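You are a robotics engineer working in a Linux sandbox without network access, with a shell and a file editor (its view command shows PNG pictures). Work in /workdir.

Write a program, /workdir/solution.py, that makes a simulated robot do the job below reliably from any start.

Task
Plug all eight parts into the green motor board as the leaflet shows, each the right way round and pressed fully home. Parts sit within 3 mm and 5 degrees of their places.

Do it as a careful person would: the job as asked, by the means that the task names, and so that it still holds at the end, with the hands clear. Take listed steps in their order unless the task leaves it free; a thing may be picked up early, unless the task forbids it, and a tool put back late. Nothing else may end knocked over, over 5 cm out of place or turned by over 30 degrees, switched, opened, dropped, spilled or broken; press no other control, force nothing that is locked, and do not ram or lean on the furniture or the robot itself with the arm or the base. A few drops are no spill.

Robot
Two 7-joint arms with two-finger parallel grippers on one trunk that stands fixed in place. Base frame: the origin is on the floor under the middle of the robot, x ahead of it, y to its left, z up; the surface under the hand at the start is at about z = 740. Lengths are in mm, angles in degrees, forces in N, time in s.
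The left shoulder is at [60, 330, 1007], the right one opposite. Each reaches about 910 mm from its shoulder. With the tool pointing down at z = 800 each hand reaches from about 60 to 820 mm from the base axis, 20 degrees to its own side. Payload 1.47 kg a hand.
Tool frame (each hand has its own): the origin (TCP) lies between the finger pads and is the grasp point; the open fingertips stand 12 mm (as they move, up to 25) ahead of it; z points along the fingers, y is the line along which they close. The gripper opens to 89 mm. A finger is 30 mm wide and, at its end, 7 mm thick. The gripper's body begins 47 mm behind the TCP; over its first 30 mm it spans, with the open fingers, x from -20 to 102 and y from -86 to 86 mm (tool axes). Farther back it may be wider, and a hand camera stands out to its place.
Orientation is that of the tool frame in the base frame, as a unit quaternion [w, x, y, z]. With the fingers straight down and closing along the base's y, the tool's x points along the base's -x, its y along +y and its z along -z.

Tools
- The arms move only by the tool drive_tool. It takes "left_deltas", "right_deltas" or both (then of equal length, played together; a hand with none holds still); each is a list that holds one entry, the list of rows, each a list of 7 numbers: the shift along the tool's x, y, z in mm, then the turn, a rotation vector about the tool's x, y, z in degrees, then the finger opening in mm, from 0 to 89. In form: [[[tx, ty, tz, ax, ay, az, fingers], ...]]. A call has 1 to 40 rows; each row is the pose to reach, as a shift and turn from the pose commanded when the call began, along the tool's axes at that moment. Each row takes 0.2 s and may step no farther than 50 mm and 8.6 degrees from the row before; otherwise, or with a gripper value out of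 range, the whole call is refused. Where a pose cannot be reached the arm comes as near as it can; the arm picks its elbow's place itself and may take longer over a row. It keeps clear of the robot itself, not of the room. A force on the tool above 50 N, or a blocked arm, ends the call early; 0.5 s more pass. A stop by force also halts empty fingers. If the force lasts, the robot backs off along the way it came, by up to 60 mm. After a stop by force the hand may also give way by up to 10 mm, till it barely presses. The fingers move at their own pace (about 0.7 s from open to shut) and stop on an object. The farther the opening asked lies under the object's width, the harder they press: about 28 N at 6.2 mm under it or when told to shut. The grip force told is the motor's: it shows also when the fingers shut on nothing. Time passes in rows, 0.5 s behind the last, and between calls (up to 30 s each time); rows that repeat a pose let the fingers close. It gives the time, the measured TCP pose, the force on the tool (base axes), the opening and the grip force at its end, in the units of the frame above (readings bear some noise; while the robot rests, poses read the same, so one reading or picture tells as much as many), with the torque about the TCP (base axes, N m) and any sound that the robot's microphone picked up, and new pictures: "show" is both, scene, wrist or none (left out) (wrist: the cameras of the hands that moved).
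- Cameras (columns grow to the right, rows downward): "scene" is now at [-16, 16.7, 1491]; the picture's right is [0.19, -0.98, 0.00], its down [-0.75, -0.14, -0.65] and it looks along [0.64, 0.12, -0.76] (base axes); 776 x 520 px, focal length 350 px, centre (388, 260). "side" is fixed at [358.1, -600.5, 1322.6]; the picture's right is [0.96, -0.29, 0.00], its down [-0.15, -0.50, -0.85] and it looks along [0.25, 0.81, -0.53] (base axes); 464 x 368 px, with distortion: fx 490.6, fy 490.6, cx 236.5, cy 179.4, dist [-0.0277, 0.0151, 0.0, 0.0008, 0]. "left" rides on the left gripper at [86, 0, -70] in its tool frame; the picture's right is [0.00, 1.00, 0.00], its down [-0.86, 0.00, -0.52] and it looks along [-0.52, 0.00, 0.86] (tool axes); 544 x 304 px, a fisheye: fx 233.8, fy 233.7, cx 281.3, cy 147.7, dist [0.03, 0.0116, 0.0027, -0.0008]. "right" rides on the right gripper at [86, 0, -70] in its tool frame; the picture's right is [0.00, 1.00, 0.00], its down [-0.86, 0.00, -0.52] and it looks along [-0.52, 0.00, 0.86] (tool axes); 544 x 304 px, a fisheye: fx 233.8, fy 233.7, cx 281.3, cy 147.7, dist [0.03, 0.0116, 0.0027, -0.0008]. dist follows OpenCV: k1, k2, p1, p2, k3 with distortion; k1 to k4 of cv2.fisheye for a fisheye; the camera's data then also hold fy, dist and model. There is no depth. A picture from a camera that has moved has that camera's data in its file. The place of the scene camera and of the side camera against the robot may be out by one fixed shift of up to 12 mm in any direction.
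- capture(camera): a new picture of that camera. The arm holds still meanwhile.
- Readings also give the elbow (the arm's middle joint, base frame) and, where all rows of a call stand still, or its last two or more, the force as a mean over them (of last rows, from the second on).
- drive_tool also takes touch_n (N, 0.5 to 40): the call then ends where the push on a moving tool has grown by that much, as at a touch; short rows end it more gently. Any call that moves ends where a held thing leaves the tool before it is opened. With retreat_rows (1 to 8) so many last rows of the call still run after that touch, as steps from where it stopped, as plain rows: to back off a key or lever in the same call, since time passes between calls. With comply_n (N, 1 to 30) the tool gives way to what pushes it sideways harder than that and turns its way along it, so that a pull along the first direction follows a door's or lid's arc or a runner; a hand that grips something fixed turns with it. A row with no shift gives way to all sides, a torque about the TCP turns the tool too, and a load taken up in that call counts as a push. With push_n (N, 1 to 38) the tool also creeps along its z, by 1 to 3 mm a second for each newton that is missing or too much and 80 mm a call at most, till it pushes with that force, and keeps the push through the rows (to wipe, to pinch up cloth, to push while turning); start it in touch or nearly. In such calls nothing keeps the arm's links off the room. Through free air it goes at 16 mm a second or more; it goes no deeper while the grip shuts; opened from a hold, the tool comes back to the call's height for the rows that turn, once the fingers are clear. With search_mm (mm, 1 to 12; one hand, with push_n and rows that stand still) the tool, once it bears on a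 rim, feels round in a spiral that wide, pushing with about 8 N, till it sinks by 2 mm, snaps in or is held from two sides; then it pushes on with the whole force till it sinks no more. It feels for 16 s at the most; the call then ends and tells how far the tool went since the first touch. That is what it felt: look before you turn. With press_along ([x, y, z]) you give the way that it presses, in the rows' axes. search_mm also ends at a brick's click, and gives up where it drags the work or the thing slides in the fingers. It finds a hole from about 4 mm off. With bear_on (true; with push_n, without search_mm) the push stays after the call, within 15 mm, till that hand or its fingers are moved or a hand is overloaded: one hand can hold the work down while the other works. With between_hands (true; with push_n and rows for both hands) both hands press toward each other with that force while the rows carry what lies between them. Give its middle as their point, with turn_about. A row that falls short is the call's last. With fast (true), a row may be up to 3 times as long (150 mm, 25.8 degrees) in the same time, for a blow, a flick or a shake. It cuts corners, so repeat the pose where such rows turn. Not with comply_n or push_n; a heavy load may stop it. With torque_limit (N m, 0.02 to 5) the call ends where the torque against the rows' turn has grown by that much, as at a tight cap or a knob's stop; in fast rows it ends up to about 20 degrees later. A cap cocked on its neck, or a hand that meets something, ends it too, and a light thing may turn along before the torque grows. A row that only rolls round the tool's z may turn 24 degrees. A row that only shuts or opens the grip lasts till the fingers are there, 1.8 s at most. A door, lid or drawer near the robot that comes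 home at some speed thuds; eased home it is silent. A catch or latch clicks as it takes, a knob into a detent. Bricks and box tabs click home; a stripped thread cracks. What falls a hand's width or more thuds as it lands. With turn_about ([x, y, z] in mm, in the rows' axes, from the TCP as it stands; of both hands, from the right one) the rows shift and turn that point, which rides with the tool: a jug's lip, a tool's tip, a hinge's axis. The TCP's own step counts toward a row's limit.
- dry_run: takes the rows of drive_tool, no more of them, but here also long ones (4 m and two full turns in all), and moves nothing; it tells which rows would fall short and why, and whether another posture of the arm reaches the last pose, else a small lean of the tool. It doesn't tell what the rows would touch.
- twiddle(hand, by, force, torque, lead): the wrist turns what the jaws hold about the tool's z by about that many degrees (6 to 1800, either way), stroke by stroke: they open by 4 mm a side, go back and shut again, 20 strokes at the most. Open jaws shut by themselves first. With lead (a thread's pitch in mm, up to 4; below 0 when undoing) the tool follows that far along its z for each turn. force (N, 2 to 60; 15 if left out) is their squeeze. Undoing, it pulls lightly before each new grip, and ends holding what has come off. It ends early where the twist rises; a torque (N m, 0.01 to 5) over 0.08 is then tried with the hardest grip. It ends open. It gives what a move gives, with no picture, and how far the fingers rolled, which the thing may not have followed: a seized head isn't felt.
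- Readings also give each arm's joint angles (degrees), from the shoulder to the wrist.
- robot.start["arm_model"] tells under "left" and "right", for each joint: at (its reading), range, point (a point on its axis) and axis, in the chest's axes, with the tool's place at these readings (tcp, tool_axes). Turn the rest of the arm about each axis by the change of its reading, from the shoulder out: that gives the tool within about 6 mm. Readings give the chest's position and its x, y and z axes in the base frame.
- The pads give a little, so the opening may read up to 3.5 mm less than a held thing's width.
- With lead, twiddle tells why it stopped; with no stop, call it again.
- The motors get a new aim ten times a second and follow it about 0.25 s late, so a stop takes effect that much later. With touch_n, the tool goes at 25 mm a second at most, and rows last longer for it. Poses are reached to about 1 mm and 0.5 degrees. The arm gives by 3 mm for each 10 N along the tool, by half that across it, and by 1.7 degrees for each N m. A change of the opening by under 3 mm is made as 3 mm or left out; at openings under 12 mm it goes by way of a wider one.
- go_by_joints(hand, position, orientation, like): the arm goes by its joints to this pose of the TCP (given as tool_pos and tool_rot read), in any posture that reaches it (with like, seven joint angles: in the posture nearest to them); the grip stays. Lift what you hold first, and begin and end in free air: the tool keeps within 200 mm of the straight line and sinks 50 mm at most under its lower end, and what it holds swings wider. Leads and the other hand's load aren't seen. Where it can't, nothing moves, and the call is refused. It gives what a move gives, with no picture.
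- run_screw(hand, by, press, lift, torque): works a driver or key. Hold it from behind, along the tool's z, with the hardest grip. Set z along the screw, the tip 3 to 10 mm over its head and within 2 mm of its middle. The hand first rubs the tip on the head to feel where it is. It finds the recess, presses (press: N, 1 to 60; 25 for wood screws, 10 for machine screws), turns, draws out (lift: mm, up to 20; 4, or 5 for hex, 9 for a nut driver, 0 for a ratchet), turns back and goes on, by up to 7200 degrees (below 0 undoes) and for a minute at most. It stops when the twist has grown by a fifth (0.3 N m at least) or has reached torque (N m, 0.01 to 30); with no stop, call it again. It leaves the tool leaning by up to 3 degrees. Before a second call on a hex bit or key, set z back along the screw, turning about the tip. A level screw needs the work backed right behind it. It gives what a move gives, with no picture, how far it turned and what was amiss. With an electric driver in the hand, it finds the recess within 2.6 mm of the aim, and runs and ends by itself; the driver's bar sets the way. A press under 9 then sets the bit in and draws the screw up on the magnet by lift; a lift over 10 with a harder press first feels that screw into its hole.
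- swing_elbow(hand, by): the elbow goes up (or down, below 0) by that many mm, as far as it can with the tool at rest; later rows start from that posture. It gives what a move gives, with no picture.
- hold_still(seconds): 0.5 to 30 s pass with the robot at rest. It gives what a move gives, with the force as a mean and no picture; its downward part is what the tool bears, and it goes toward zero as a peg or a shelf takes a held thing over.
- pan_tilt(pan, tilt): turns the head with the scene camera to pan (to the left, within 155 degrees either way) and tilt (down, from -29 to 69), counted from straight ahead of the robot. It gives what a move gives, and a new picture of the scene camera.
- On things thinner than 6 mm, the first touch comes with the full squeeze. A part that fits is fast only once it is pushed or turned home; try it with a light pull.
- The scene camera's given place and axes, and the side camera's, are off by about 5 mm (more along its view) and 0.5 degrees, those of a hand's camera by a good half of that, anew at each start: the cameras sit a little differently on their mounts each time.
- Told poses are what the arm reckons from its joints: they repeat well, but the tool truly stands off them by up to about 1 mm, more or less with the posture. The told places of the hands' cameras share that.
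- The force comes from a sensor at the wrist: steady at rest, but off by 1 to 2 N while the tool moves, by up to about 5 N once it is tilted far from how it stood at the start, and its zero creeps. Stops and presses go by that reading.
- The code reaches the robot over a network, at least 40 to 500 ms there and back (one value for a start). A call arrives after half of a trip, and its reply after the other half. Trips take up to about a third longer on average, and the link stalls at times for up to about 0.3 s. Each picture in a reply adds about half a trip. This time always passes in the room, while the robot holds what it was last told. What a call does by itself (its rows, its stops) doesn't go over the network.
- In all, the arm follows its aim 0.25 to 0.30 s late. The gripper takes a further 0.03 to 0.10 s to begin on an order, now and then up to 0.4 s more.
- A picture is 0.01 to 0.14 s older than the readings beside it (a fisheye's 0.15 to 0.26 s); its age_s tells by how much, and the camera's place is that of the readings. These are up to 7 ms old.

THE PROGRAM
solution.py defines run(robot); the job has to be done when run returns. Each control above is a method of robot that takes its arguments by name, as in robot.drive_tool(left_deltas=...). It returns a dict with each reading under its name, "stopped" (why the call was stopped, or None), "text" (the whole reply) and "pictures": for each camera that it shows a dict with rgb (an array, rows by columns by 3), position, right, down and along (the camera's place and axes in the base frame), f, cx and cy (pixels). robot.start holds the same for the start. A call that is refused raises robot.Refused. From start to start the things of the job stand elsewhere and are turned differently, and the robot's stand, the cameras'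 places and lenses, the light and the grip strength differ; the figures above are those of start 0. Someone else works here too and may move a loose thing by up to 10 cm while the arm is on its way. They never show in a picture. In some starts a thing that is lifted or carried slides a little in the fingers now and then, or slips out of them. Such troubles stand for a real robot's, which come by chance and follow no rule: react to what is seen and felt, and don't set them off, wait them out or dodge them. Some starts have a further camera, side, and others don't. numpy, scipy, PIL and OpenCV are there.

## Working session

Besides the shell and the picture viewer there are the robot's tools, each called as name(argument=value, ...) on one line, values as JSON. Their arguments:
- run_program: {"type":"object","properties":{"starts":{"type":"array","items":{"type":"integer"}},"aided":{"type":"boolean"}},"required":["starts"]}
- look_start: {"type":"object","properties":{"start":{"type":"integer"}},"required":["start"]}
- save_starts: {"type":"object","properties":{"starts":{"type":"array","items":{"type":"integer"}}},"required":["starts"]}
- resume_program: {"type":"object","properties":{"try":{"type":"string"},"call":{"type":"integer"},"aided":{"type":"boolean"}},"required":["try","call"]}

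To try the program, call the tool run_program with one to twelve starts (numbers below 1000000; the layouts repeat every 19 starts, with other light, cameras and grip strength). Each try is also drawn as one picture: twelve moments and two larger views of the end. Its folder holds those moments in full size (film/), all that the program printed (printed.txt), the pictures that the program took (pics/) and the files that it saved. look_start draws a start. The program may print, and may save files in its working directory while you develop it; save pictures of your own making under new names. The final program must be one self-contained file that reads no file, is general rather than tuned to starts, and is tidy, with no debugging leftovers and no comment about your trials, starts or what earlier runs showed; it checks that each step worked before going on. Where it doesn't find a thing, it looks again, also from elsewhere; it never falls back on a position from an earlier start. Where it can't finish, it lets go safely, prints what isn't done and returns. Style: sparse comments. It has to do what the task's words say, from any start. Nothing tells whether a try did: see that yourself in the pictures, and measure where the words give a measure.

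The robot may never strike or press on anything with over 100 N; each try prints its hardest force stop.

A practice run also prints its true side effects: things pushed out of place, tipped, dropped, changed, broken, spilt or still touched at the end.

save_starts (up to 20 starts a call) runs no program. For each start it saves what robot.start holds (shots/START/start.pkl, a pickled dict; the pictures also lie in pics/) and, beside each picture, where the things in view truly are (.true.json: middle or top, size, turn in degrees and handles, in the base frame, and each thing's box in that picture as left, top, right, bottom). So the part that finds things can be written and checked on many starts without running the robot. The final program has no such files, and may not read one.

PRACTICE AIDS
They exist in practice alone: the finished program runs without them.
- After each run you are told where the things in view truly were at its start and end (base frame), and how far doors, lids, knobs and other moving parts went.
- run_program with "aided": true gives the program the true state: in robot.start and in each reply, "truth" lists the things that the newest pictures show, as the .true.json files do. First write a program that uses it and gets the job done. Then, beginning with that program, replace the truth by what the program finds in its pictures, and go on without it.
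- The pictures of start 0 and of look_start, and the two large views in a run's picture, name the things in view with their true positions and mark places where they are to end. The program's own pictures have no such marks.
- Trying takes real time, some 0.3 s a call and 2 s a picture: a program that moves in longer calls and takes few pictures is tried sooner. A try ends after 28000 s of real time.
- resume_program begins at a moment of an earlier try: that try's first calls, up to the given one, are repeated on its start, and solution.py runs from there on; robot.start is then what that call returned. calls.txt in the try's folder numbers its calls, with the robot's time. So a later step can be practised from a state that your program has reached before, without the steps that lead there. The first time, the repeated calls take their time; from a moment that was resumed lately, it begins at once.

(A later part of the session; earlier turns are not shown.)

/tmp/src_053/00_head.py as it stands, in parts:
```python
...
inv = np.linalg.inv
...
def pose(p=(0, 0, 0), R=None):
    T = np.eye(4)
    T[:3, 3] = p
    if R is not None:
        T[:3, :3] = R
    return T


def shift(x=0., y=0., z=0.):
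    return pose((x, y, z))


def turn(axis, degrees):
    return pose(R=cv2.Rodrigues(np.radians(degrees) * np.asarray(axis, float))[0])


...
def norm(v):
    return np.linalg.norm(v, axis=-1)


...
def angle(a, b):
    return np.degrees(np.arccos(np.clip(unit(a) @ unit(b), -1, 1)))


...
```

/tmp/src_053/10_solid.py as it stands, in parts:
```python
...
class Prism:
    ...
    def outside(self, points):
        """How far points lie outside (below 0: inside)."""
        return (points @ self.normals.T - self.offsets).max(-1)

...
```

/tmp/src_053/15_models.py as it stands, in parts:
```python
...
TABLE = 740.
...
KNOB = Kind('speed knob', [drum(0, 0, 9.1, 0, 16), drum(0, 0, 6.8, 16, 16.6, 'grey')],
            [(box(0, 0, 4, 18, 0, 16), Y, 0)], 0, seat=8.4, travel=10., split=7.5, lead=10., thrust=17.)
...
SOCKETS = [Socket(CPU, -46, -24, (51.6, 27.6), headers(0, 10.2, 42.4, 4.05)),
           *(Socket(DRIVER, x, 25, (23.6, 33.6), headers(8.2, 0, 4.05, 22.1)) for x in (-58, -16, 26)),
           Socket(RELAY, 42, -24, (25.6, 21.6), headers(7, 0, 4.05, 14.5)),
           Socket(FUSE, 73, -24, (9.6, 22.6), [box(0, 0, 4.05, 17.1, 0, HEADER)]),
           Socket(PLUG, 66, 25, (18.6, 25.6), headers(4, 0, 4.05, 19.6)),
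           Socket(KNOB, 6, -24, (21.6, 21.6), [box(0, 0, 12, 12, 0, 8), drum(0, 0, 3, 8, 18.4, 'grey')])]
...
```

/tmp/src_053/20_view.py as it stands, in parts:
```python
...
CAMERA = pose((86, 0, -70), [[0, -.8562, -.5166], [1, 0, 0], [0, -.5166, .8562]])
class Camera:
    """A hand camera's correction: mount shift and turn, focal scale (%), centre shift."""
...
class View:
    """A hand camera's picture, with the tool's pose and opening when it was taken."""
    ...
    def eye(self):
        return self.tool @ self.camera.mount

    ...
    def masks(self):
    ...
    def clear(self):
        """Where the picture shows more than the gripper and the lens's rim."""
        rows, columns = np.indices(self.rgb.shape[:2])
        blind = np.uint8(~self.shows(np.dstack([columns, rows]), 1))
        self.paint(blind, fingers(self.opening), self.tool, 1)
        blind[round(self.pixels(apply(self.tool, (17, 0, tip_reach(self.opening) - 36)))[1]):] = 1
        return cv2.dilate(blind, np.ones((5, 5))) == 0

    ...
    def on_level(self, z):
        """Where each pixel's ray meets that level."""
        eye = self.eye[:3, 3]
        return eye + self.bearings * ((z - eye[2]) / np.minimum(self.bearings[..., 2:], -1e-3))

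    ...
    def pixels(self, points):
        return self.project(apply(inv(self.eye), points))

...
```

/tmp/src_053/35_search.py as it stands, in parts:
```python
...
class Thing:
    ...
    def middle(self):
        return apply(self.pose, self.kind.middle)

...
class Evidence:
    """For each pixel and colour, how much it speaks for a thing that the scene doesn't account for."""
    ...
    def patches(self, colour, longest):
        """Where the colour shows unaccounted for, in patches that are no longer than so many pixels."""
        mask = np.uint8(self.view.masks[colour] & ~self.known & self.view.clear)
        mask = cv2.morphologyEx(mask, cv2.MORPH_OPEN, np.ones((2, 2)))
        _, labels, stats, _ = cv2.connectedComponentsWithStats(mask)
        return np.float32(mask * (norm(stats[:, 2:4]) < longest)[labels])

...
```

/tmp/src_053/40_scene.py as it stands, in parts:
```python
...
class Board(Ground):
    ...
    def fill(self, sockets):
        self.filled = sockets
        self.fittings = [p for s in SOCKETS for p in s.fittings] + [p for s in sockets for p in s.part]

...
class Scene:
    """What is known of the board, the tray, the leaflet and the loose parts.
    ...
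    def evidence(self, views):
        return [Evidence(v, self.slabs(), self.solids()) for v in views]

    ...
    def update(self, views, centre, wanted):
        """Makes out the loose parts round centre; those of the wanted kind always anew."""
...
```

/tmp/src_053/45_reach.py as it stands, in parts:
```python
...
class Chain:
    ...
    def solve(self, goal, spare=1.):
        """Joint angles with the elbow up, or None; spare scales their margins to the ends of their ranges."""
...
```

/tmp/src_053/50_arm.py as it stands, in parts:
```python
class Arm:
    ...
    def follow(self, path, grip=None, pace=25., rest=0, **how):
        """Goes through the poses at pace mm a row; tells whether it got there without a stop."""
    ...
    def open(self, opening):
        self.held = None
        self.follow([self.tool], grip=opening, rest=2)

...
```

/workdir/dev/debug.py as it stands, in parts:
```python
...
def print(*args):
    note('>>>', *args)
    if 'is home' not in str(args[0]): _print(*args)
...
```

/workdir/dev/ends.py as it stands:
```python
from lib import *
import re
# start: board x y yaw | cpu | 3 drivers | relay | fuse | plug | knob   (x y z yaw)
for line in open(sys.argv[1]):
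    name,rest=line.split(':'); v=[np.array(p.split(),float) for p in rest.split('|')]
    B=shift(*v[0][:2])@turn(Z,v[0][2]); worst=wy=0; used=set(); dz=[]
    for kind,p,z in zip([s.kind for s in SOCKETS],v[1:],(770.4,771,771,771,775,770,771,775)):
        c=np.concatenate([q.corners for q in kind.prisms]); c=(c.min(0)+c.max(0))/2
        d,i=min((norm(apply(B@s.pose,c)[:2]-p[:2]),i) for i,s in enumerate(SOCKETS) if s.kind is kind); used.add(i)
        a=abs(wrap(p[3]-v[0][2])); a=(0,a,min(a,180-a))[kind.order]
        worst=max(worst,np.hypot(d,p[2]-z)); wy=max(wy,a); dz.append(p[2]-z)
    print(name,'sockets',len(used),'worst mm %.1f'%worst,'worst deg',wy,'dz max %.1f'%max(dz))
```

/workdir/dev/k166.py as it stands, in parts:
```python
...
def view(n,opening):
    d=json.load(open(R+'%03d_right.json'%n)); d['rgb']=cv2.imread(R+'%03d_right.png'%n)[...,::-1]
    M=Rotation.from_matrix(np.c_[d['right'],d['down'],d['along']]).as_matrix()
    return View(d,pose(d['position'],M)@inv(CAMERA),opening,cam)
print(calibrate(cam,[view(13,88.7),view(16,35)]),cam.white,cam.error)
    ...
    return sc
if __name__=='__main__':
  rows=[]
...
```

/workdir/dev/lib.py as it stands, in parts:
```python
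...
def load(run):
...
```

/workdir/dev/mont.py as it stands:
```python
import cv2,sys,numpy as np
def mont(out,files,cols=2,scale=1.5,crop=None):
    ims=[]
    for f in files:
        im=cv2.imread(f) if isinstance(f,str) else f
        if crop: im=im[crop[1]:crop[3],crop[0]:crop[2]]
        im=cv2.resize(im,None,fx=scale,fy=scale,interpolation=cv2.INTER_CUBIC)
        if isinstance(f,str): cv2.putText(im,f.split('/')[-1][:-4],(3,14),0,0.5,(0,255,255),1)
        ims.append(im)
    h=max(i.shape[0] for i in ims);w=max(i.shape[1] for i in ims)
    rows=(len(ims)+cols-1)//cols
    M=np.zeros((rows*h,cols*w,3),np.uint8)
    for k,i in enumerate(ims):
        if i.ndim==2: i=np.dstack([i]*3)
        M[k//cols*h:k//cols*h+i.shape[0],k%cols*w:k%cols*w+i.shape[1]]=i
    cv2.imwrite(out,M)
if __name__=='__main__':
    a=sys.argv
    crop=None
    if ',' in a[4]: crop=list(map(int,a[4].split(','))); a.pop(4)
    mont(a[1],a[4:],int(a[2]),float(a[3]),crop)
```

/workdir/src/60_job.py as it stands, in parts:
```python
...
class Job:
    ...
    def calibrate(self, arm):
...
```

View /workdir/v/a.png

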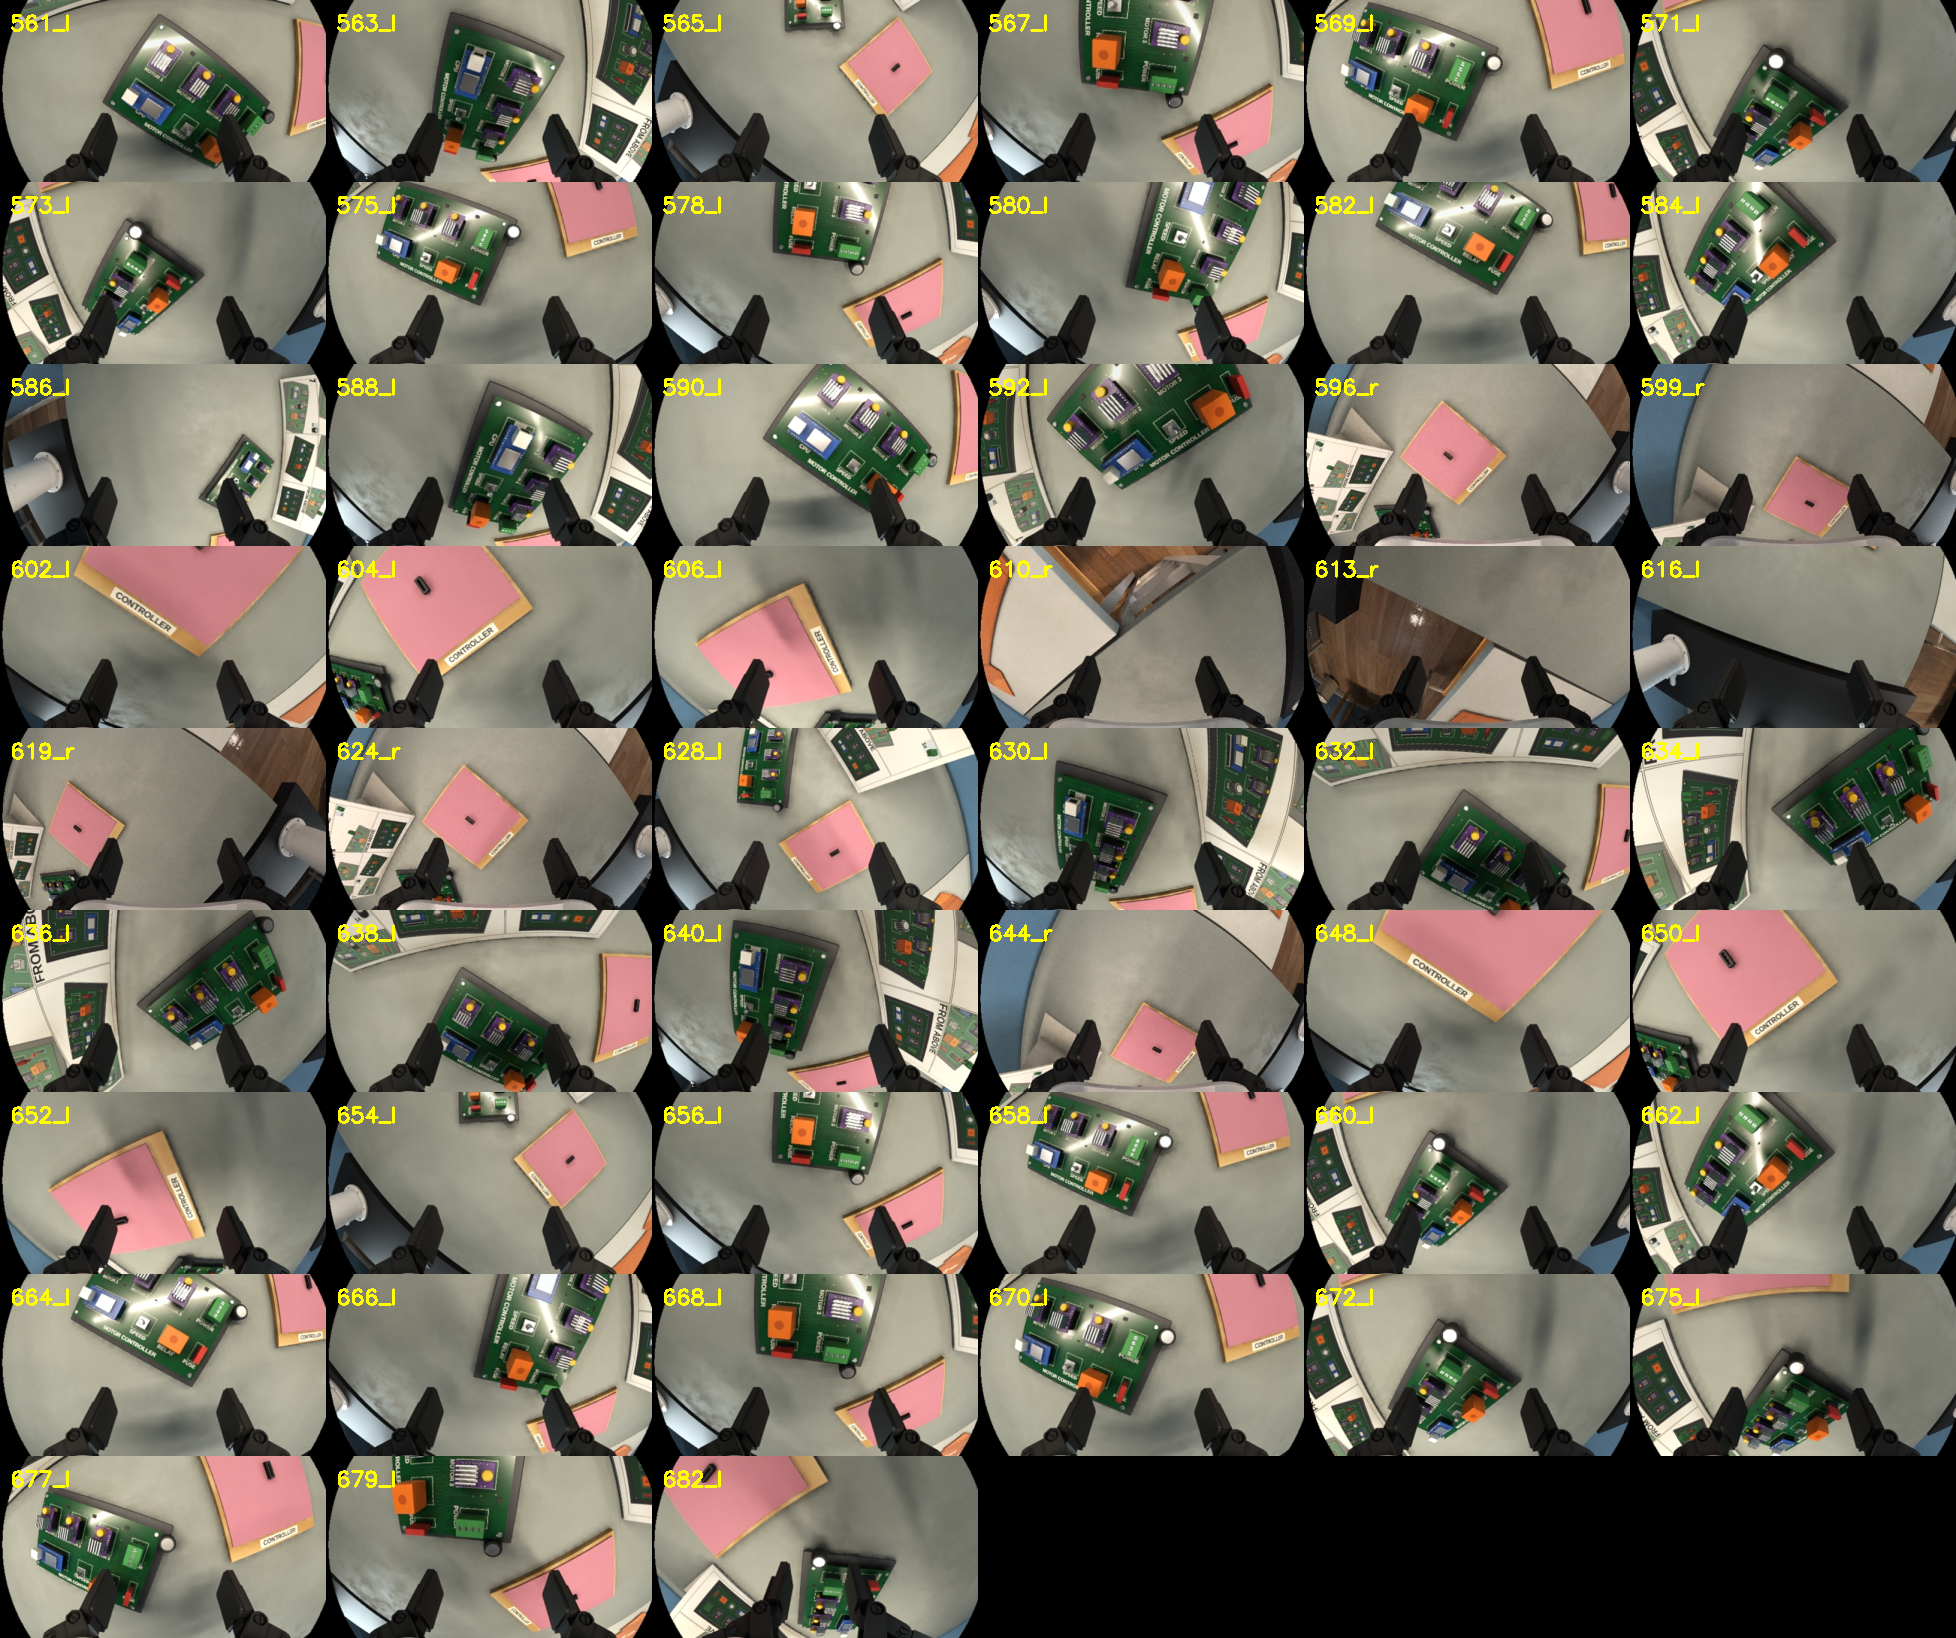

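```bash
cd /workdir && ls runs/053_start173/pics | grep png | head -10 | tr '\n' ' '; cat > dev/k173.py <<'E'
from lib import *
import json
R='runs/053_start173/pics/'
cam=Camera()
def view(n,opening=88.7):
    d=json.load(open(R+'%03d_left.json'%n)); d['rgb']=cv2.imread(R+'%03d_left.png'%n)[...,::-1]
    M=Rotation.from_matrix(np.c_[d['right'],d['down'],d['along']]).as_matrix()
    return View(d,pose(d['position'],M)@inv(CAMERA),opening,cam)
print(calibrate(cam,[view(4),view(6,35)]),cam.white,cam.error)
def scene():
    sc=Scene(); sc.board.pose=shift(587,228,TABLE+17.6)@turn(Z,-132); sc.board.fill(SOCKETS[:7]); sc.tray.pose=shift(595,-28,752)@turn(Z,-93); sc.leaflet=800
    return sc
def centre(views):
    A,b=0,0
    for v in views:
        r=v.eye[:3,2]; M=np.eye(3)-np.outer(r,r); A=A+M; b=b+M@v.eye[:3,3]
    return np.linalg.solve(A,b)
_rec=recognise
def recognise(kind,ev,seed,*a):
    t=_rec(kind,ev,seed,*a); print('     seed',seed,t and (t.middle,round(angle(t.pose[:3,2],Z)),round(t.trust,2))); return t
if __name__=='__main__':
  rows=[]
  for vs in ((567,569,571),(573,575,578),(656,658,660),(668,670,672),(675,677,679)):
    sc=scene(); views=[view(n) for n in vs]; sc.board.follow(views); c=centre(views); c[2]=760
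    print(vs,c)
    sc.update(views,c,KNOB); print('  ->',[(t.middle,round(t.trust,2)) for t in sc.loose])
    K=sc.loose[0].middle if sc.loose else None
    sc.loose=[]
    for v,e in zip(views,sc.evidence(views)):
        c=np.int32(v.pixels(np.array([575,112,748.]) )); sl=np.s_[c[1]-35:c[1]+35,c[0]-35:c[0]+35]
        rows.append(np.vstack([v.rgb[sl][...,::-1]]+[np.uint8(m[sl])[...,None].repeat(3,2)*255 for m in (v.masks['black'],v.masks['grey'],e.known)]))
  cv2.imwrite('v/b.png',cv2.resize(np.hstack(rows),None,fx=1.8,fy=1.8))
E
python3 dev/k173.py
```

```text
000_left.png 000_right.png 000_scene.png 000_side.png 004_left.png 006_left.png 013_right.png 015_right.png 021_left.png 025_right.png 1.0 [1.04 1.03 0.93] [ 1.1  -0.69  3.63  0.   -0.04 -0.36  0.19 -0.78 -0.17]
(567, 569, 571) [539.54 159.34 760.  ]
  -> [(array([557.21, 129.02, 754.66]), np.float64(0.52))]
(573, 575, 578) [525.37 164.74 760.  ]
  -> []
(656, 658, 660) [524.67 163.83 760.  ]
  -> []
(668, 670, 672) [539.16 158.03 760.  ]
  -> [(array([557.17, 129.05, 754.93]), np.float64(0.56))]
(675, 677, 679) [556.19 128.48 760.  ]
  -> [(array([557.18, 129.05, 754.92]), np.float64(0.89))]
```

View /workdir/v/b.png

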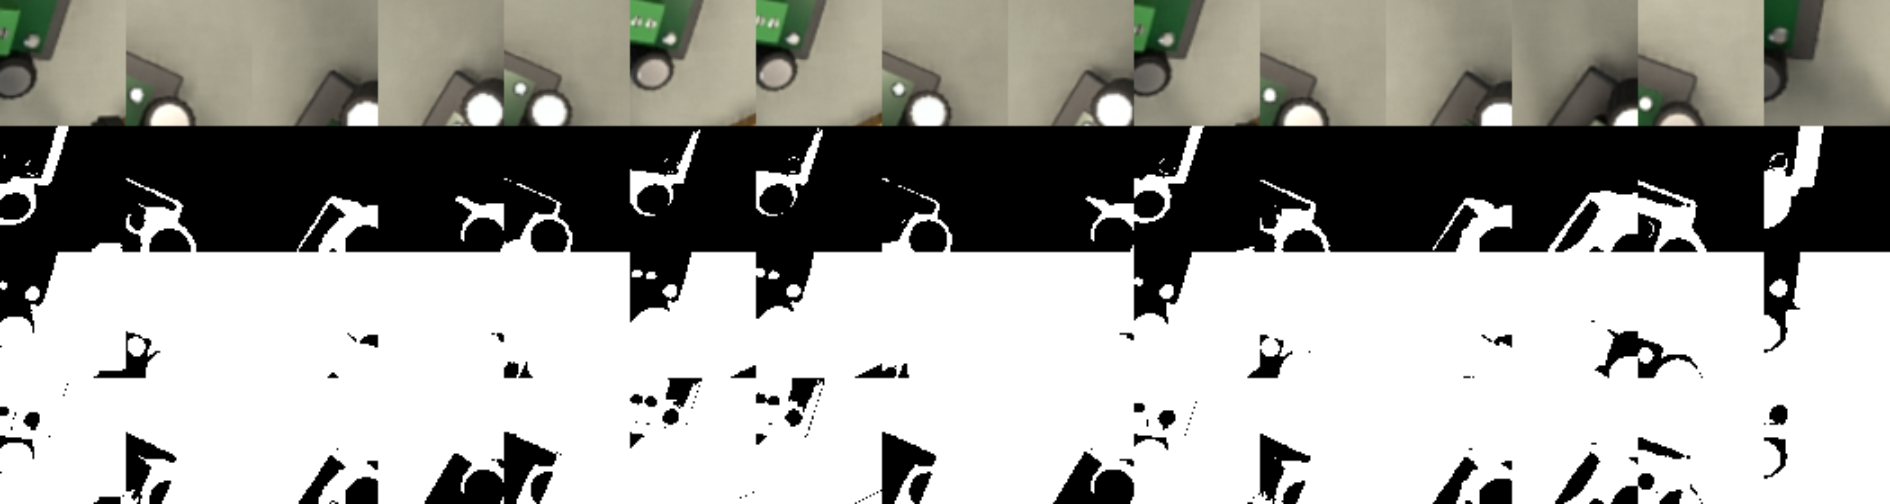

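```bash
cd /workdir && cat dev/reg.py | head -60; cat > dev/k173b.py <<'E'
from k173 import *
import lib
def blobs(self, kind, region, z=TABLE + 20):
    view = self.view
    points, size = view.on_level(z), kind.radius * view.data['f'] / (view.eye[2, 3] - z)
    mask = self.patches(kind.colours[0], 4.5 * size if view.far else np.inf)
    if kind is KNOB: mask = np.maximum(mask, self.patches('grey', 3 * size))
    weight = cv2.GaussianBlur(mask, (0, 0), .375 * size) - cv2.GaussianBlur(mask, (0, 0), 1.5 * size)
    weight[region.outside(points) > 0] = 0
    found = []
    while len(found) < 20 and weight.max() > .07:
        at = np.unravel_index(weight.argmax(), weight.shape)
        found.append(points[at])
        weight[norm(points - points[at]) < kind.radius * 1.5 + 4] = 0
    return found
old=Evidence.blobs
log=[]
def rec(kind,ev,seed,*a):
    t=_r(kind,ev,seed,*a); log.append((np.round(seed[:2]).astype(int).tolist(),t and (np.round(t.middle).astype(int).tolist(),round(float(t.trust),2)))); return t
_r=lib.recognise; lib.recognise=rec
if __name__=='__main__':
  for vs in ((567,569,571),(573,575,578),(656,658,660),(668,670,672),(675,677,679)):
    views=[view(n) for n in vs]; c=centre(views); c[2]=760
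    for name,b in (('old',old),('new',blobs)):
        Evidence.blobs=b; log.clear()
        sc=scene(); sc.board.follow(views); sc.update(views,c,KNOB)
        print(vs,name,[(t.middle.round(),round(float(t.trust),2)) for t in sc.loose],'\n      tried',log)
E
cd dev && python3 k173b.py
```

```text
from lib import *
import re,time
def box_centre(k):
    c=np.concatenate([p.corners for p in k.prisms]); return (c.min(0)+c.max(0))/2
bad=0;tot=0;trs=collections.defaultdict(list)
for run in sys.argv[1:]:
    l=load(run); done=[]
    for line in open(f'runs/{run}/notes.txt'):
        m=re.match(r'\s*(\d+)\s+(\d+) examine (\w+) ([a-z ]+?) (None|\()',line)
        if not m: continue
        n=int(m[2]); vs=[l[k] for k in (n-2,n-1,n) if not l[k].far and l[k].side==m[3]]
        A=np.zeros((3,3)); b=np.zeros(3)
        for v in vs:
            P=np.eye(3)-np.outer(v.eye[:3,2],v.eye[:3,2]); A+=P; b+=P@v.eye[:3,3]
        pt=np.linalg.solve(A,b); sc=scene_of(l,n); sc.loose=[t for t in sc.loose if norm((t.middle-pt)[:2])>70]
        for g in sc.grounds:
            if norm(g.pose[:3,3]-pt)<170: g.follow(vs)
        t0=time.time(); sc.update(vs,pt,KIND[m[4]]); dt=time.time()-t0
        found=[t for t in sc.loose if norm((t.middle-pt)[:2])<70]; out=[]
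        for t in vs[-1].truth:
            if t['name'] in KIND and norm((t['centre']-pt)[:2])<55:
                k=KIND[t['name']]
                if any(norm(apply(sc.board.pose@s.pose,box_centre(k))-t['centre'])<4 for s in sc.board.filled): continue
                f=[x for x in found if x.kind is k and norm(apply(x.pose,box_centre(k))-t['centre'])<12]; tot+=1
                if not f: out.append(f"MISS {k.name} {t['centre']} tilt {t['tilt']}"); bad+=1; continue
                f=f[0]; found.remove(f); d=apply(f.pose,box_centre(k))-t['centre']; dt_=angle(f.pose[:3,2],Z)-t['tilt']; trs[k.name].append(f.trust)
                if norm(d[:2])>(3.3 if "start14" in run else 2.2) or abs(d[2])>3.9 or abs(dt_)>3.5: out.append(f"OFF {k.name} {d.round(1)} tilt {t['tilt']} {dt_:+.0f} trust {f.trust:.2f} r{norm((t['centre']-pt)[:2]):.0f}"); bad+=1
        for f in found:
            if not any(t['name']==f.kind.name and norm(t['centre']-f.middle)<14 for v in vs for t in v.truth): out.append(f'FALSE {f.kind.name} {f.middle.round()} {f.trust:.2f}'); bad+=1
        if out: print(run,n,m[3],m[4],round(dt,1),out,flush=True)
print('bad',bad,'of',tot,{k:np.percentile(v,(0,10,50)).round(2).tolist() for k,v in trs.items()})
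1.0 [1.04 1.03 0.93] [ 1.1  -0.69  3.63  0.   -0.04 -0.36  0.19 -0.78 -0.17]
(567, 569, 571) old [(array([557., 129., 755.]), 0.52)] 
      tried [([563, 136], None), ([577, 178], None), ([582, 206], None), ([550, 170], None), ([531, 203], None), ([550, 121], ([557, 129, 755], 0.52))]
(567, 569, 571) new [(array([557., 129., 755.]), 0.52)] 
      tried [([548, 172], None), ([505, 199], None), ([561, 135], None), ([577, 178], None), ([581, 206], None), ([537, 203], None), ([566, 193], None), ([550, 121], ([557, 129, 755], 0.52)), ([529, 205], None)]
(573, 575, 578) old [] 
      tried [([539, 201], None), ([580, 202], None), ([550, 129], None), ([588, 163], ([588, 166, 744], 0.18)), ([557, 147], None), ([558, 187], None), ([573, 182], None), ([513, 199], None), ([551, 172], None)]
(573, 575, 578) new [(array([557., 129., 755.]), 0.52)] 
      tried [([546, 200], None), ([505, 200], None), ([579, 199], ([576, 206, 735], 0.0)), ([548, 123], ([557, 129, 755], 0.52)), ([571, 178], None), ([525, 215], None), ([553, 178], None), ([557, 147], None), ([541, 166], None), ([532, 234], None)]
(656, 658, 660) old [] 
      tried [([570, 188], None), ([581, 203], None), ([552, 135], ([568, 140, 719], -0.09)), ([551, 173], None), ([538, 199], None), ([587, 163], ([590, 167, 740], 0.13))]
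(656, 658, 660) new [] 
      tried [([549, 174], None), ([507, 198], None), ([571, 173], None), ([578, 198], None), ([530, 233], None), ([569, 137], ([568, 140, 719], -0.09)), ([557, 147], None), ([554, 124], ([564, 134, 734], -0.13)), ([533, 205], None)]
(668, 670, 672) old [(array([557., 129., 755.]), 0.56)] 
      tried [([576, 179], None), ([580, 202], None), ([561, 135], None), ([551, 172], None), ([590, 159], ([587, 170, 744], 0.04)), ([530, 204], None), ([548, 120], ([557, 129, 755], 0.56))]
(668, 670, 672) new [(array([557., 129., 755.]), 0.56)] 
      tried [([548, 172], None), ([504, 200], None), ([577, 179], None), ([573, 201], None), ([560, 134], None), ([590, 159], ([587, 170, 744], 0.04)), ([532, 204], None), ([549, 120], ([557, 129, 755], 0.56))]
(675, 677, 679) old [(array([557., 129., 755.]), 0.89)] 
      tried [([515, 182], None), ([552, 118], ([557, 129, 755], 0.89)), ([588, 163], ([599, 179, 727], 0.1)), ([532, 194], None), ([579, 195], None)]
(675, 677, 679) new [(array([557., 129., 755.]), 0.87)] 
      tried [([569, 125], ([557, 129, 755], 0.87)), ([615, 166], ([609, 180, 747], -0.03)), ([514, 184], None), ([544, 166], None), ([600, 149], ([597, 175, 724], 0.09)), ([551, 118], None), ([532, 194], None), ([578, 195], None), ([589, 163], ([599, 179, 727], 0.1)), ([554, 177], None)]
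```

```bash
cd /workdir && cmp solution.py /tmp/solution_053.py && diff -r src /tmp/src_053 && echo unchanged
```

```text
unchanged
```

run_program(starts=[178,179,180,181,182,183,184,185,186])

```text
start 178: the program ran to its end; ended at 1082 s after 514 calls; force stops 0; side effects: none; picture: runs/054_start178/film.png
truly, at the start (base frame, mm): motor board middle [537.0, 288.0, 759.0], turned -141.0 degrees; processor module middle [547.0, 63.0, 762.0], turned -90.0 degrees; motor driver middle [653.0, 75.0, 763.0], turned -90.0 degrees; motor driver middle [653.0, 20.0, 763.0], turned -90.0 degrees; motor driver middle [653.0, -35.0, 763.0], turned -90.0 degrees; relay middle [601.0, 63.0, 761.0], turned -135.0 degrees; fuse middle [638.0, 39.0, 754.0], turned -92.0 degrees; terminal plug middle [600.0, -35.0, 762.0], turned -90.0 degrees; speed knob middle [555.0, -38.0, 760.0], turned 51.0 degrees; module board middle [595.0, 20.0, 749.0], turned -90.0 degrees
truly, at the end (base frame, mm): motor board middle [537.0, 288.0, 759.0], turned -141.0 degrees; processor module middle [558.0, 336.0, 770.0], turned -141.0 degrees; motor driver middle [598.0, 306.0, 771.0], turned -141.0 degrees; motor driver middle [565.0, 279.0, 771.0], turned -141.0 degrees; motor driver middle [533.0, 252.0, 771.0], turned -141.0 degrees; relay middle [490.0, 280.0, 775.0], turned -140.0 degrees; fuse middle [466.0, 260.0, 770.0], turned 40.0 degrees; terminal plug middle [502.0, 227.0, 771.0], turned 39.0 degrees; speed knob middle [517.0, 303.0, 775.0], turned 112.0 degrees
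1: the processor module is home.
2: the motor driver is home.
3: the motor driver is home.
4: the motor driver is home.
5: the relay is home.
6: the fuse is home.
Trying again: the terminal plug slipped out.
7: the terminal plug is home.
8: the speed knob is home.
All eight parts are home.

start 179: the program ran to its end; ended at 1186 s after 496 calls; force stops 0; side effects: none; picture: runs/054_start179/film.png
truly, at the start (base frame, mm): motor board middle [598.0, 235.0, 759.0], turned -33.0 degrees; processor module middle [547.0, 13.0, 762.0], turned -90.0 degrees; motor driver middle [653.0, 25.0, 763.0], turned -90.0 degrees; motor driver middle [653.0, -30.0, 763.0], turned -90.0 degrees; motor driver middle [653.0, -85.0, 763.0], turned -90.0 degrees; relay middle [600.0, 25.0, 767.0], turned -90.0 degrees; fuse middle [600.0, -30.0, 762.0], turned -90.0 degrees; terminal plug middle [601.0, -64.0, 759.0], turned -61.0 degrees; speed knob middle [551.0, -54.0, 760.0], turned -175.0 degrees; module board middle [595.0, -30.0, 749.0], turned -90.0 degrees
truly, at the end (base frame, mm): motor board middle [598.0, 235.0, 759.0], turned -33.0 degrees; processor module middle [546.0, 241.0, 770.0], turned -33.0 degrees; motor driver middle [598.0, 265.0, 771.0], turned -33.0 degrees; motor driver middle [563.0, 288.0, 771.0], turned -33.0 degrees; motor driver middle [633.0, 242.0, 771.0], turned -33.0 degrees; relay middle [620.0, 192.0, 775.0], turned -33.0 degrees; fuse middle [646.0, 175.0, 770.0], turned -33.0 degrees; terminal plug middle [667.0, 220.0, 771.0], turned 147.0 degrees; speed knob middle [590.0, 212.0, 775.0], turned -157.0 degrees
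1: the processor module is home.
2: the motor driver is home.
3: the motor driver is home.
4: the motor driver is home.
5: the relay is home.
6: the fuse is home.
7: the terminal plug is home.
8: the speed knob is home.
All eight parts are home.

start 180: the program ran to its end; ended at 1015 s after 459 calls; force stops 0; side effects: none; picture: runs/054_start180/film.png
truly, at the start (base frame, mm): motor board middle [536.0, 130.0, 759.0], turned 22.0 degrees; processor module middle [547.0, -37.0, 762.0], turned -90.0 degrees; motor driver middle [653.0, -25.0, 763.0], turned -90.0 degrees; motor driver middle [653.0, -80.0, 763.0], turned -90.0 degrees; motor driver middle [552.0, -88.0, 763.0], turned -86.0 degrees; relay middle [600.0, -25.0, 767.0], turned -90.0 degrees; fuse middle [600.0, -80.0, 762.0], turned -90.0 degrees; terminal plug middle [600.0, -135.0, 762.0], turned -90.0 degrees; speed knob middle [547.0, -122.0, 760.0], turned -90.0 degrees; module board middle [595.0, -80.0, 749.0], turned -90.0 degrees; controller leaflet middle [841.0, 135.0, 873.0], turned -92.0 degrees
truly, at the end (base frame, mm): motor board middle [536.0, 130.0, 759.0], turned 22.0 degrees; processor module middle [502.0, 90.0, 770.0], turned 22.0 degrees; motor driver middle [512.0, 147.0, 771.0], turned 22.0 degrees; motor driver middle [551.0, 163.0, 771.0], turned 22.0 degrees; motor driver middle [473.0, 132.0, 771.0], turned 22.0 degrees; relay middle [584.0, 123.0, 775.0], turned 22.0 degrees; fuse middle [613.0, 135.0, 770.0], turned 22.0 degrees; terminal plug middle [588.0, 178.0, 771.0], turned -158.0 degrees; speed knob middle [551.0, 110.0, 775.0], turned -66.0 degrees
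1: the processor module is home.
2: the motor driver is home.
3: the motor driver is home.
4: the motor driver is home.
5: the relay is home.
6: the fuse is home.
7: the terminal plug is home.
8: the speed knob is home.
All eight parts are home.

start 181: the program ran to its end; ended at 1250 s after 564 calls; force stops 0; side effects: none; picture: runs/054_start181/film.png
truly, at the start (base frame, mm): motor board middle [722.0, 234.0, 759.0], turned 15.0 degrees; processor module middle [647.0, 13.0, 762.0], turned -90.0 degrees; motor driver middle [645.0, -80.0, 763.0], turned -63.0 degrees; motor driver middle [753.0, -30.0, 763.0], turned -90.0 degrees; motor driver middle [753.0, -85.0, 763.0], turned -90.0 degrees; relay middle [700.0, 25.0, 767.0], turned -90.0 degrees; fuse middle [718.0, -49.0, 754.0], turned -68.0 degrees; terminal plug middle [700.0, -85.0, 762.0], turned -90.0 degrees; speed knob middle [657.0, -35.0, 760.0], turned 173.0 degrees; module board middle [695.0, -30.0, 749.0], turned -90.0 degrees
truly, at the end (base frame, mm): motor board middle [722.0, 234.0, 759.0], turned 15.0 degrees; processor module middle [683.0, 198.0, 771.0], turned 15.0 degrees; motor driver middle [659.0, 243.0, 771.0], turned 15.0 degrees; motor driver middle [740.0, 264.0, 771.0], turned 15.0 degrees; motor driver middle [700.0, 254.0, 771.0], turned 15.0 degrees; relay middle [768.0, 221.0, 775.0], turned -165.0 degrees; fuse middle [798.0, 229.0, 770.0], turned -165.0 degrees; terminal plug middle [779.0, 275.0, 771.0], turned -166.0 degrees; speed knob middle [734.0, 212.0, 775.0], turned -154.0 degrees
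1: the processor module is home.
2: the motor driver is home.
3: the motor driver is home.
4: the motor driver is home.
5: the relay is home.
6: the fuse is home.
7: the terminal plug is home.
8: the speed knob is home.
All eight parts are home.

start 182: the program ran to its end; ended at 1281 s after 608 calls; force stops 0; side effects: none; picture: runs/054_start182/film.png
truly, at the start (base frame, mm): motor board middle [654.0, 178.0, 759.0], turned -114.0 degrees; processor module middle [647.0, -87.0, 762.0], turned -90.0 degrees; motor driver middle [753.0, -75.0, 763.0], turned -90.0 degrees; motor driver middle [753.0, -130.0, 763.0], turned -90.0 degrees; motor driver middle [753.0, -185.0, 763.0], turned -90.0 degrees; relay middle [711.0, -84.0, 761.0], turned 104.0 degrees; fuse middle [700.0, -130.0, 762.0], turned -90.0 degrees; terminal plug middle [700.0, -185.0, 762.0], turned -90.0 degrees; speed knob middle [663.0, -136.0, 760.0], turned 83.0 degrees; module board middle [695.0, -130.0, 749.0], turned -90.0 degrees
truly, at the end (base frame, mm): motor board middle [654.0, 178.0, 759.0], turned -114.0 degrees; processor module middle [651.0, 230.0, 770.0], turned -114.0 degrees; motor driver middle [666.0, 145.0, 771.0], turned -114.0 degrees; motor driver middle [683.0, 183.0, 771.0], turned -114.0 degrees; motor driver middle [700.0, 221.0, 771.0], turned -114.0 degrees; relay middle [615.0, 150.0, 775.0], turned 66.0 degrees; fuse middle [602.0, 121.0, 770.0], turned -114.0 degrees; terminal plug middle [650.0, 108.0, 771.0], turned -114.0 degrees; speed knob middle [629.0, 183.0, 775.0], turned 176.0 degrees
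1: the processor module is home.
2: the motor driver is home.
3: the motor driver is home.
4: the motor driver is home.
Trying again: the left hand was held up.
Trying again: the left hand was held up.
5: the relay is home.
6: the fuse is home.
7: the terminal plug is home.
8: the speed knob is home.
All eight parts are home.

start 183: the program ran to its end; ended at 1380 s after 625 calls; force stops 1, the hardest at 50 N; side effects: none; picture: runs/054_start183/film.png
truly, at the start (base frame, mm): motor board middle [636.0, 172.0, 759.0], turned 100.0 degrees; processor module middle [544.0, -42.0, 762.0], turned -87.0 degrees; motor driver middle [650.0, -37.0, 763.0], turned -176.0 degrees; motor driver middle [652.0, -78.0, 763.0], turned -87.0 degrees; motor driver middle [655.0, -133.0, 763.0], turned -87.0 degrees; relay middle [596.0, -26.0, 767.0], turned -87.0 degrees; fuse middle [604.0, -108.0, 754.0], turned -49.0 degrees; terminal plug middle [602.0, -136.0, 762.0], turned -87.0 degrees; speed knob middle [554.0, -111.0, 760.0], turned 174.0 degrees; module board middle [594.0, -82.0, 749.0], turned -87.0 degrees
truly, at the end (base frame, mm): motor board middle [636.0, 172.0, 759.0], turned 100.0 degrees; processor module middle [668.0, 130.0, 771.0], turned 100.0 degrees; motor driver middle [621.0, 110.0, 771.0], turned 100.0 degrees; motor driver middle [614.0, 152.0, 771.0], turned 100.0 degrees; motor driver middle [607.0, 193.0, 771.0], turned 100.0 degrees; relay middle [653.0, 217.0, 775.0], turned -80.0 degrees; fuse middle [647.0, 248.0, 770.0], turned 100.0 degrees; terminal plug middle [600.0, 233.0, 771.0], turned -80.0 degrees; speed knob middle [659.0, 182.0, 775.0], turned 157.0 degrees
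1: the processor module is home.
2: the motor driver is home.
3: the motor driver is home.
Trying again: the motor driver slipped out.
Trying again: the socket cannot be reached with this grip.
4: the motor driver is home.
5: the relay is home.
Trying again: the fuse slipped out.
6: the fuse is home.
7: the terminal plug is home.
8: the speed knob is home.
All eight parts are home.

start 184: the program ran to its end; ended at 1326 s after 528 calls; force stops 0; side effects: none; picture: runs/054_start184/film.png
truly, at the start (base frame, mm): motor board middle [603.0, 148.0, 759.0], turned -19.0 degrees; processor module middle [549.0, -25.0, 762.0], turned 41.0 degrees; motor driver middle [653.0, -27.0, 763.0], turned -95.0 degrees; motor driver middle [648.0, -82.0, 763.0], turned -95.0 degrees; motor driver middle [643.0, -137.0, 763.0], turned -95.0 degrees; relay middle [600.0, -23.0, 767.0], turned -95.0 degrees; fuse middle [567.0, -75.0, 754.0], turned 19.0 degrees; terminal plug middle [590.0, -132.0, 762.0], turned -95.0 degrees; speed knob middle [539.0, -115.0, 760.0], turned -95.0 degrees; module board middle [590.0, -77.0, 749.0], turned -95.0 degrees
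truly, at the end (base frame, mm): motor board middle [603.0, 148.0, 759.0], turned -19.0 degrees; processor module middle [551.0, 141.0, 770.0], turned -19.0 degrees; motor driver middle [596.0, 177.0, 771.0], turned -19.0 degrees; motor driver middle [556.0, 191.0, 771.0], turned -19.0 degrees; motor driver middle [635.0, 163.0, 771.0], turned -19.0 degrees; relay middle [635.0, 112.0, 775.0], turned -19.0 degrees; fuse middle [664.0, 102.0, 770.0], turned -19.0 degrees; terminal plug middle [673.0, 150.0, 771.0], turned -19.0 degrees; speed knob middle [601.0, 124.0, 775.0], turned -69.0 degrees
1: the processor module is home.
2: the motor driver is home.
3: the motor driver is home.
4: the motor driver is home.
5: the relay is home.
Trying again: the fuse slipped out.
6: the fuse is home.
7: the terminal plug is home.
8: the speed knob is home.
All eight parts are home.

start 185: the program ran to its end; ended at 1428 s after 617 calls; force stops 0; side effects: none; picture: runs/054_start185/film.png
truly, at the start (base frame, mm): motor board middle [613.0, 69.0, 759.0], turned 115.0 degrees; processor module middle [541.0, -142.0, 762.0], turned -89.0 degrees; motor driver middle [647.0, -129.0, 763.0], turned -89.0 degrees; motor driver middle [648.0, -184.0, 763.0], turned -89.0 degrees; motor driver middle [648.0, -239.0, 763.0], turned -89.0 degrees; relay middle [594.0, -129.0, 767.0], turned -89.0 degrees; fuse middle [586.0, -166.0, 754.0], turned 164.0 degrees; terminal plug middle [595.0, -239.0, 762.0], turned -89.0 degrees; speed knob middle [542.0, -227.0, 760.0], turned -89.0 degrees; module board middle [590.0, -184.0, 749.0], turned -89.0 degrees
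truly, at the end (base frame, mm): motor board middle [612.0, 69.0, 759.0], turned 115.0 degrees; processor module middle [653.0, 37.0, 770.0], turned 115.0 degrees; motor driver middle [596.0, 44.0, 771.0], turned 115.0 degrees; motor driver middle [578.0, 82.0, 771.0], turned 115.0 degrees; motor driver middle [614.0, 6.0, 771.0], turned 115.0 degrees; relay middle [616.0, 118.0, 775.0], turned -65.0 degrees; fuse middle [603.0, 145.0, 770.0], turned 115.0 degrees; terminal plug middle [561.0, 118.0, 771.0], turned -65.0 degrees; speed knob middle [631.0, 85.0, 775.0], turned -11.0 degrees; module board middle [590.0, -184.0, 749.0], turned -89.0 degrees
1: the processor module is home.
Trying again: the motor driver has been moved.
Trying again: the motor driver does not go into its socket.
2: the motor driver is home.
3: the motor driver is home.
4: the motor driver is home.
5: the relay is home.
6: the fuse is home.
7: the terminal plug is home.
8: the speed knob is home.
All eight parts are home.

start 186: the program ran to its end; ended at 940 s after 472 calls; force stops 0; side effects: none; picture: runs/054_start186/film.png
truly, at the start (base frame, mm): motor board middle [554.0, 210.0, 759.0], turned 101.0 degrees; processor module middle [537.0, -40.0, 762.0], turned -87.0 degrees; motor driver middle [643.0, -22.0, 763.0], turned -87.0 degrees; motor driver middle [645.0, -77.0, 763.0], turned -87.0 degrees; motor driver middle [648.0, -132.0, 763.0], turned -87.0 degrees; relay middle [604.0, -20.0, 761.0], turned 86.0 degrees; fuse middle [593.0, -79.0, 762.0], turned -87.0 degrees; terminal plug middle [572.0, -115.0, 759.0], turned -173.0 degrees; speed knob middle [542.0, -124.0, 760.0], turned -87.0 degrees; module board middle [588.0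, -80.0, 749.0], turned -87.0 degrees; controller leaflet middle [850.0, 228.0, 873.0], turned -81.0 degrees
truly, at the end (base frame, mm): motor board middle [554.0, 210.0, 759.0], turned 102.0 degrees; processor module middle [587.0, 169.0, 771.0], turned 101.0 degrees; motor driver middle [524.0, 231.0, 771.0], turned 101.0 degrees; motor driver middle [541.0, 148.0, 771.0], turned 101.0 degrees; motor driver middle [533.0, 189.0, 771.0], turned 102.0 degrees; relay middle [569.0, 256.0, 775.0], turned 102.0 degrees; fuse middle [563.0, 286.0, 770.0], turned -79.0 degrees; terminal plug middle [517.0, 270.0, 771.0], turned 102.0 degrees; speed knob middle [577.0, 221.0, 775.0], turned -97.0 degrees
1: the processor module is home.
2: the motor driver is home.
3: the motor driver is home.
4: the motor driver is home.
5: the relay is home.
6: the fuse is home.
7: the terminal plug is home.
8: the speed knob is home.
All eight parts are home.
```

```bash
cd /workdir && cat > v/r5.txt <<'E'
178: 537 288 -141 | 558 336 770 -141 | 598 306 771 -141 | 565 279 771 -141 | 533 252 771 -141 | 490 280 775 -140 | 466 260 770 40 | 502 227 771 39 | 517 303 775 112
179: 598 235 -33 | 546 241 770 -33 | 598 265 771 -33 | 563 288 771 -33 | 633 242 771 -33 | 620 192 775 -33 | 646 175 770 -33 | 667 220 771 147 | 590 212 775 -157
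180: 536 130 22 | 502 90 770 22 | 512 147 771 22 | 551 163 771 22 | 473 132 771 22 | 584 123 775 22 | 613 135 770 22 | 588 178 771 -158 | 551 110 775 -66
181: 722 234 15 | 683 198 771 15 | 659 243 771 15 | 740 264 771 15 | 700 254 771 15 | 768 221 775 -165 | 798 229 770 -165 | 779 275 771 -166 | 734 212 775 -154
182: 654 178 -114 | 651 230 770 -114 | 666 145 771 -114 | 683 183 771 -114 | 700 221 771 -114 | 615 150 775 66 | 602 121 770 -114 | 650 108 771 -114 | 629 183 775 176
183: 636 172 100 | 668 130 771 100 | 621 110 771 100 | 614 152 771 100 | 607 193 771 100 | 653 217 775 -80 | 647 248 770 100 | 600 233 771 -80 | 659 182 775 157
184: 603 148 -19 | 551 141 770 -19 | 596 177 771 -19 | 556 191 771 -19 | 635 163 771 -19 | 635 112 775 -19 | 664 102 770 -19 | 673 150 771 -19 | 601 124 775 -69
185: 612 69 115 | 653 37 770 115 | 596 44 771 115 | 578 82 771 115 | 614 6 771 115 | 616 118 775 -65 | 603 145 770 115 | 561 118 771 -65 | 631 85 775 -11
186: 554 210 102 | 587 169 771 101 | 524 231 771 101 | 541 148 771 101 | 533 189 771 102 | 569 256 775 102 | 563 286 770 -79 | 517 270 771 102 | 577 221 775 -97
E
python3 dev/ends.py /workdir/v/r5.txt
for f in runs/05[34]_start*/printed.txt; do n=$(grep -c "slipped out" $f); o=$(grep -v "is home\|are home\|slipped out" $f | sed 's/Trying again: //' | tr '\n' ' '); echo "$(basename $(dirname $f)) slips $n $o"; done
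grep -n go_by runs/054_start182/calls.txt | tr '\n' ';'; echo; ls runs/054_start182/pics | grep png | sed -n 48,100p | tr '\n' ' '; cmp solution.py /tmp/solution_053.py && echo same
```

```text
178 sockets 8 worst mm 1.1 worst deg 1.0 dz max 0.0
179 sockets 8 worst mm 0.9 worst deg 0 dz max 0.0
180 sockets 8 worst mm 0.6 worst deg 0 dz max 0.0
181 sockets 8 worst mm 1.1 worst deg 1.0 dz max 0.6
182 sockets 8 worst mm 1.0 worst deg 0 dz max 0.0
183 sockets 8 worst mm 0.8 worst deg 0 dz max 0.6
184 sockets 8 worst mm 0.7 worst deg 0 dz max 0.0
185 sockets 8 worst mm 0.8 worst deg 0 dz max 0.0
186 sockets 8 worst mm 1.3 worst deg 1.0 dz max 0.6
053_start168 slips 0 
053_start169 slips 0 
053_start170 slips 0 
053_start171 slips 0 
053_start172 slips 0 
053_start173 slips 3 no speed knob was found. 
053_start174 slips 2 
053_start175 slips 1 
053_start176 slips 4 the motor driver does not go into its socket. Looking for the board again. the speed knob does not go into its socket. 
053_start177 slips 1 
054_start178 slips 1 
054_start179 slips 0 
054_start180 slips 0 
054_start181 slips 0 
054_start182 slips 0 the left hand was held up. the left hand was held up. 
054_start183 slips 2 the socket cannot be reached with this grip. 
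054_start184 slips 1 
054_start185 slips 0 the motor driver has been moved. the motor driver does not go into its socket. 
054_start186 slips 0 
1:1 4.0 s go_by_joints;7:7 13.6 s go_by_joints;8:8 17.6 s go_by_joints;14:14 27.1 s go_by_joints;29:29 89.2 s go_by_joints;112:112 276.6 s go_by_joints;167:167 391.4 s go_by_joints;245:245 565.5 s go_by_joints;324:324 731.7 s go_by_joints;359:359 809.7 s go_by_joints;382:382 853.1 s go_by_joints;546:546 1168.5 s go_by_joints;608:608 1280.9 s go_by_joints;
228_left.png 231_left.png 236_left.png 240_left.png 242_left.png 276_left.png 278_left.png 280_left.png 285_right.png 287_right.png 289_right.png 292_right.png 297_right.png 309_left.png 311_left.png 313_left.png 315_left.png 319_left.png 324_left.png 326_left.png 360_left.png 362_left.png 364_left.png 369_right.png 371_right.png 373_right.png 375_right.png 380_right.png 388_right.png 390_left.png 392_left.png 394_left.png 404_left.png 417_left.png 419_left.png 429_right.png 431_right.png 435_left.png 437_left.png 439_left.png 441_left.png 445_left.png 449_left.png 451_left.png 465_left.png 489_left.png 492_left.png 494_left.png 497_right.png 499_right.png 501_right.png 503_right.png 507_right.png same
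```

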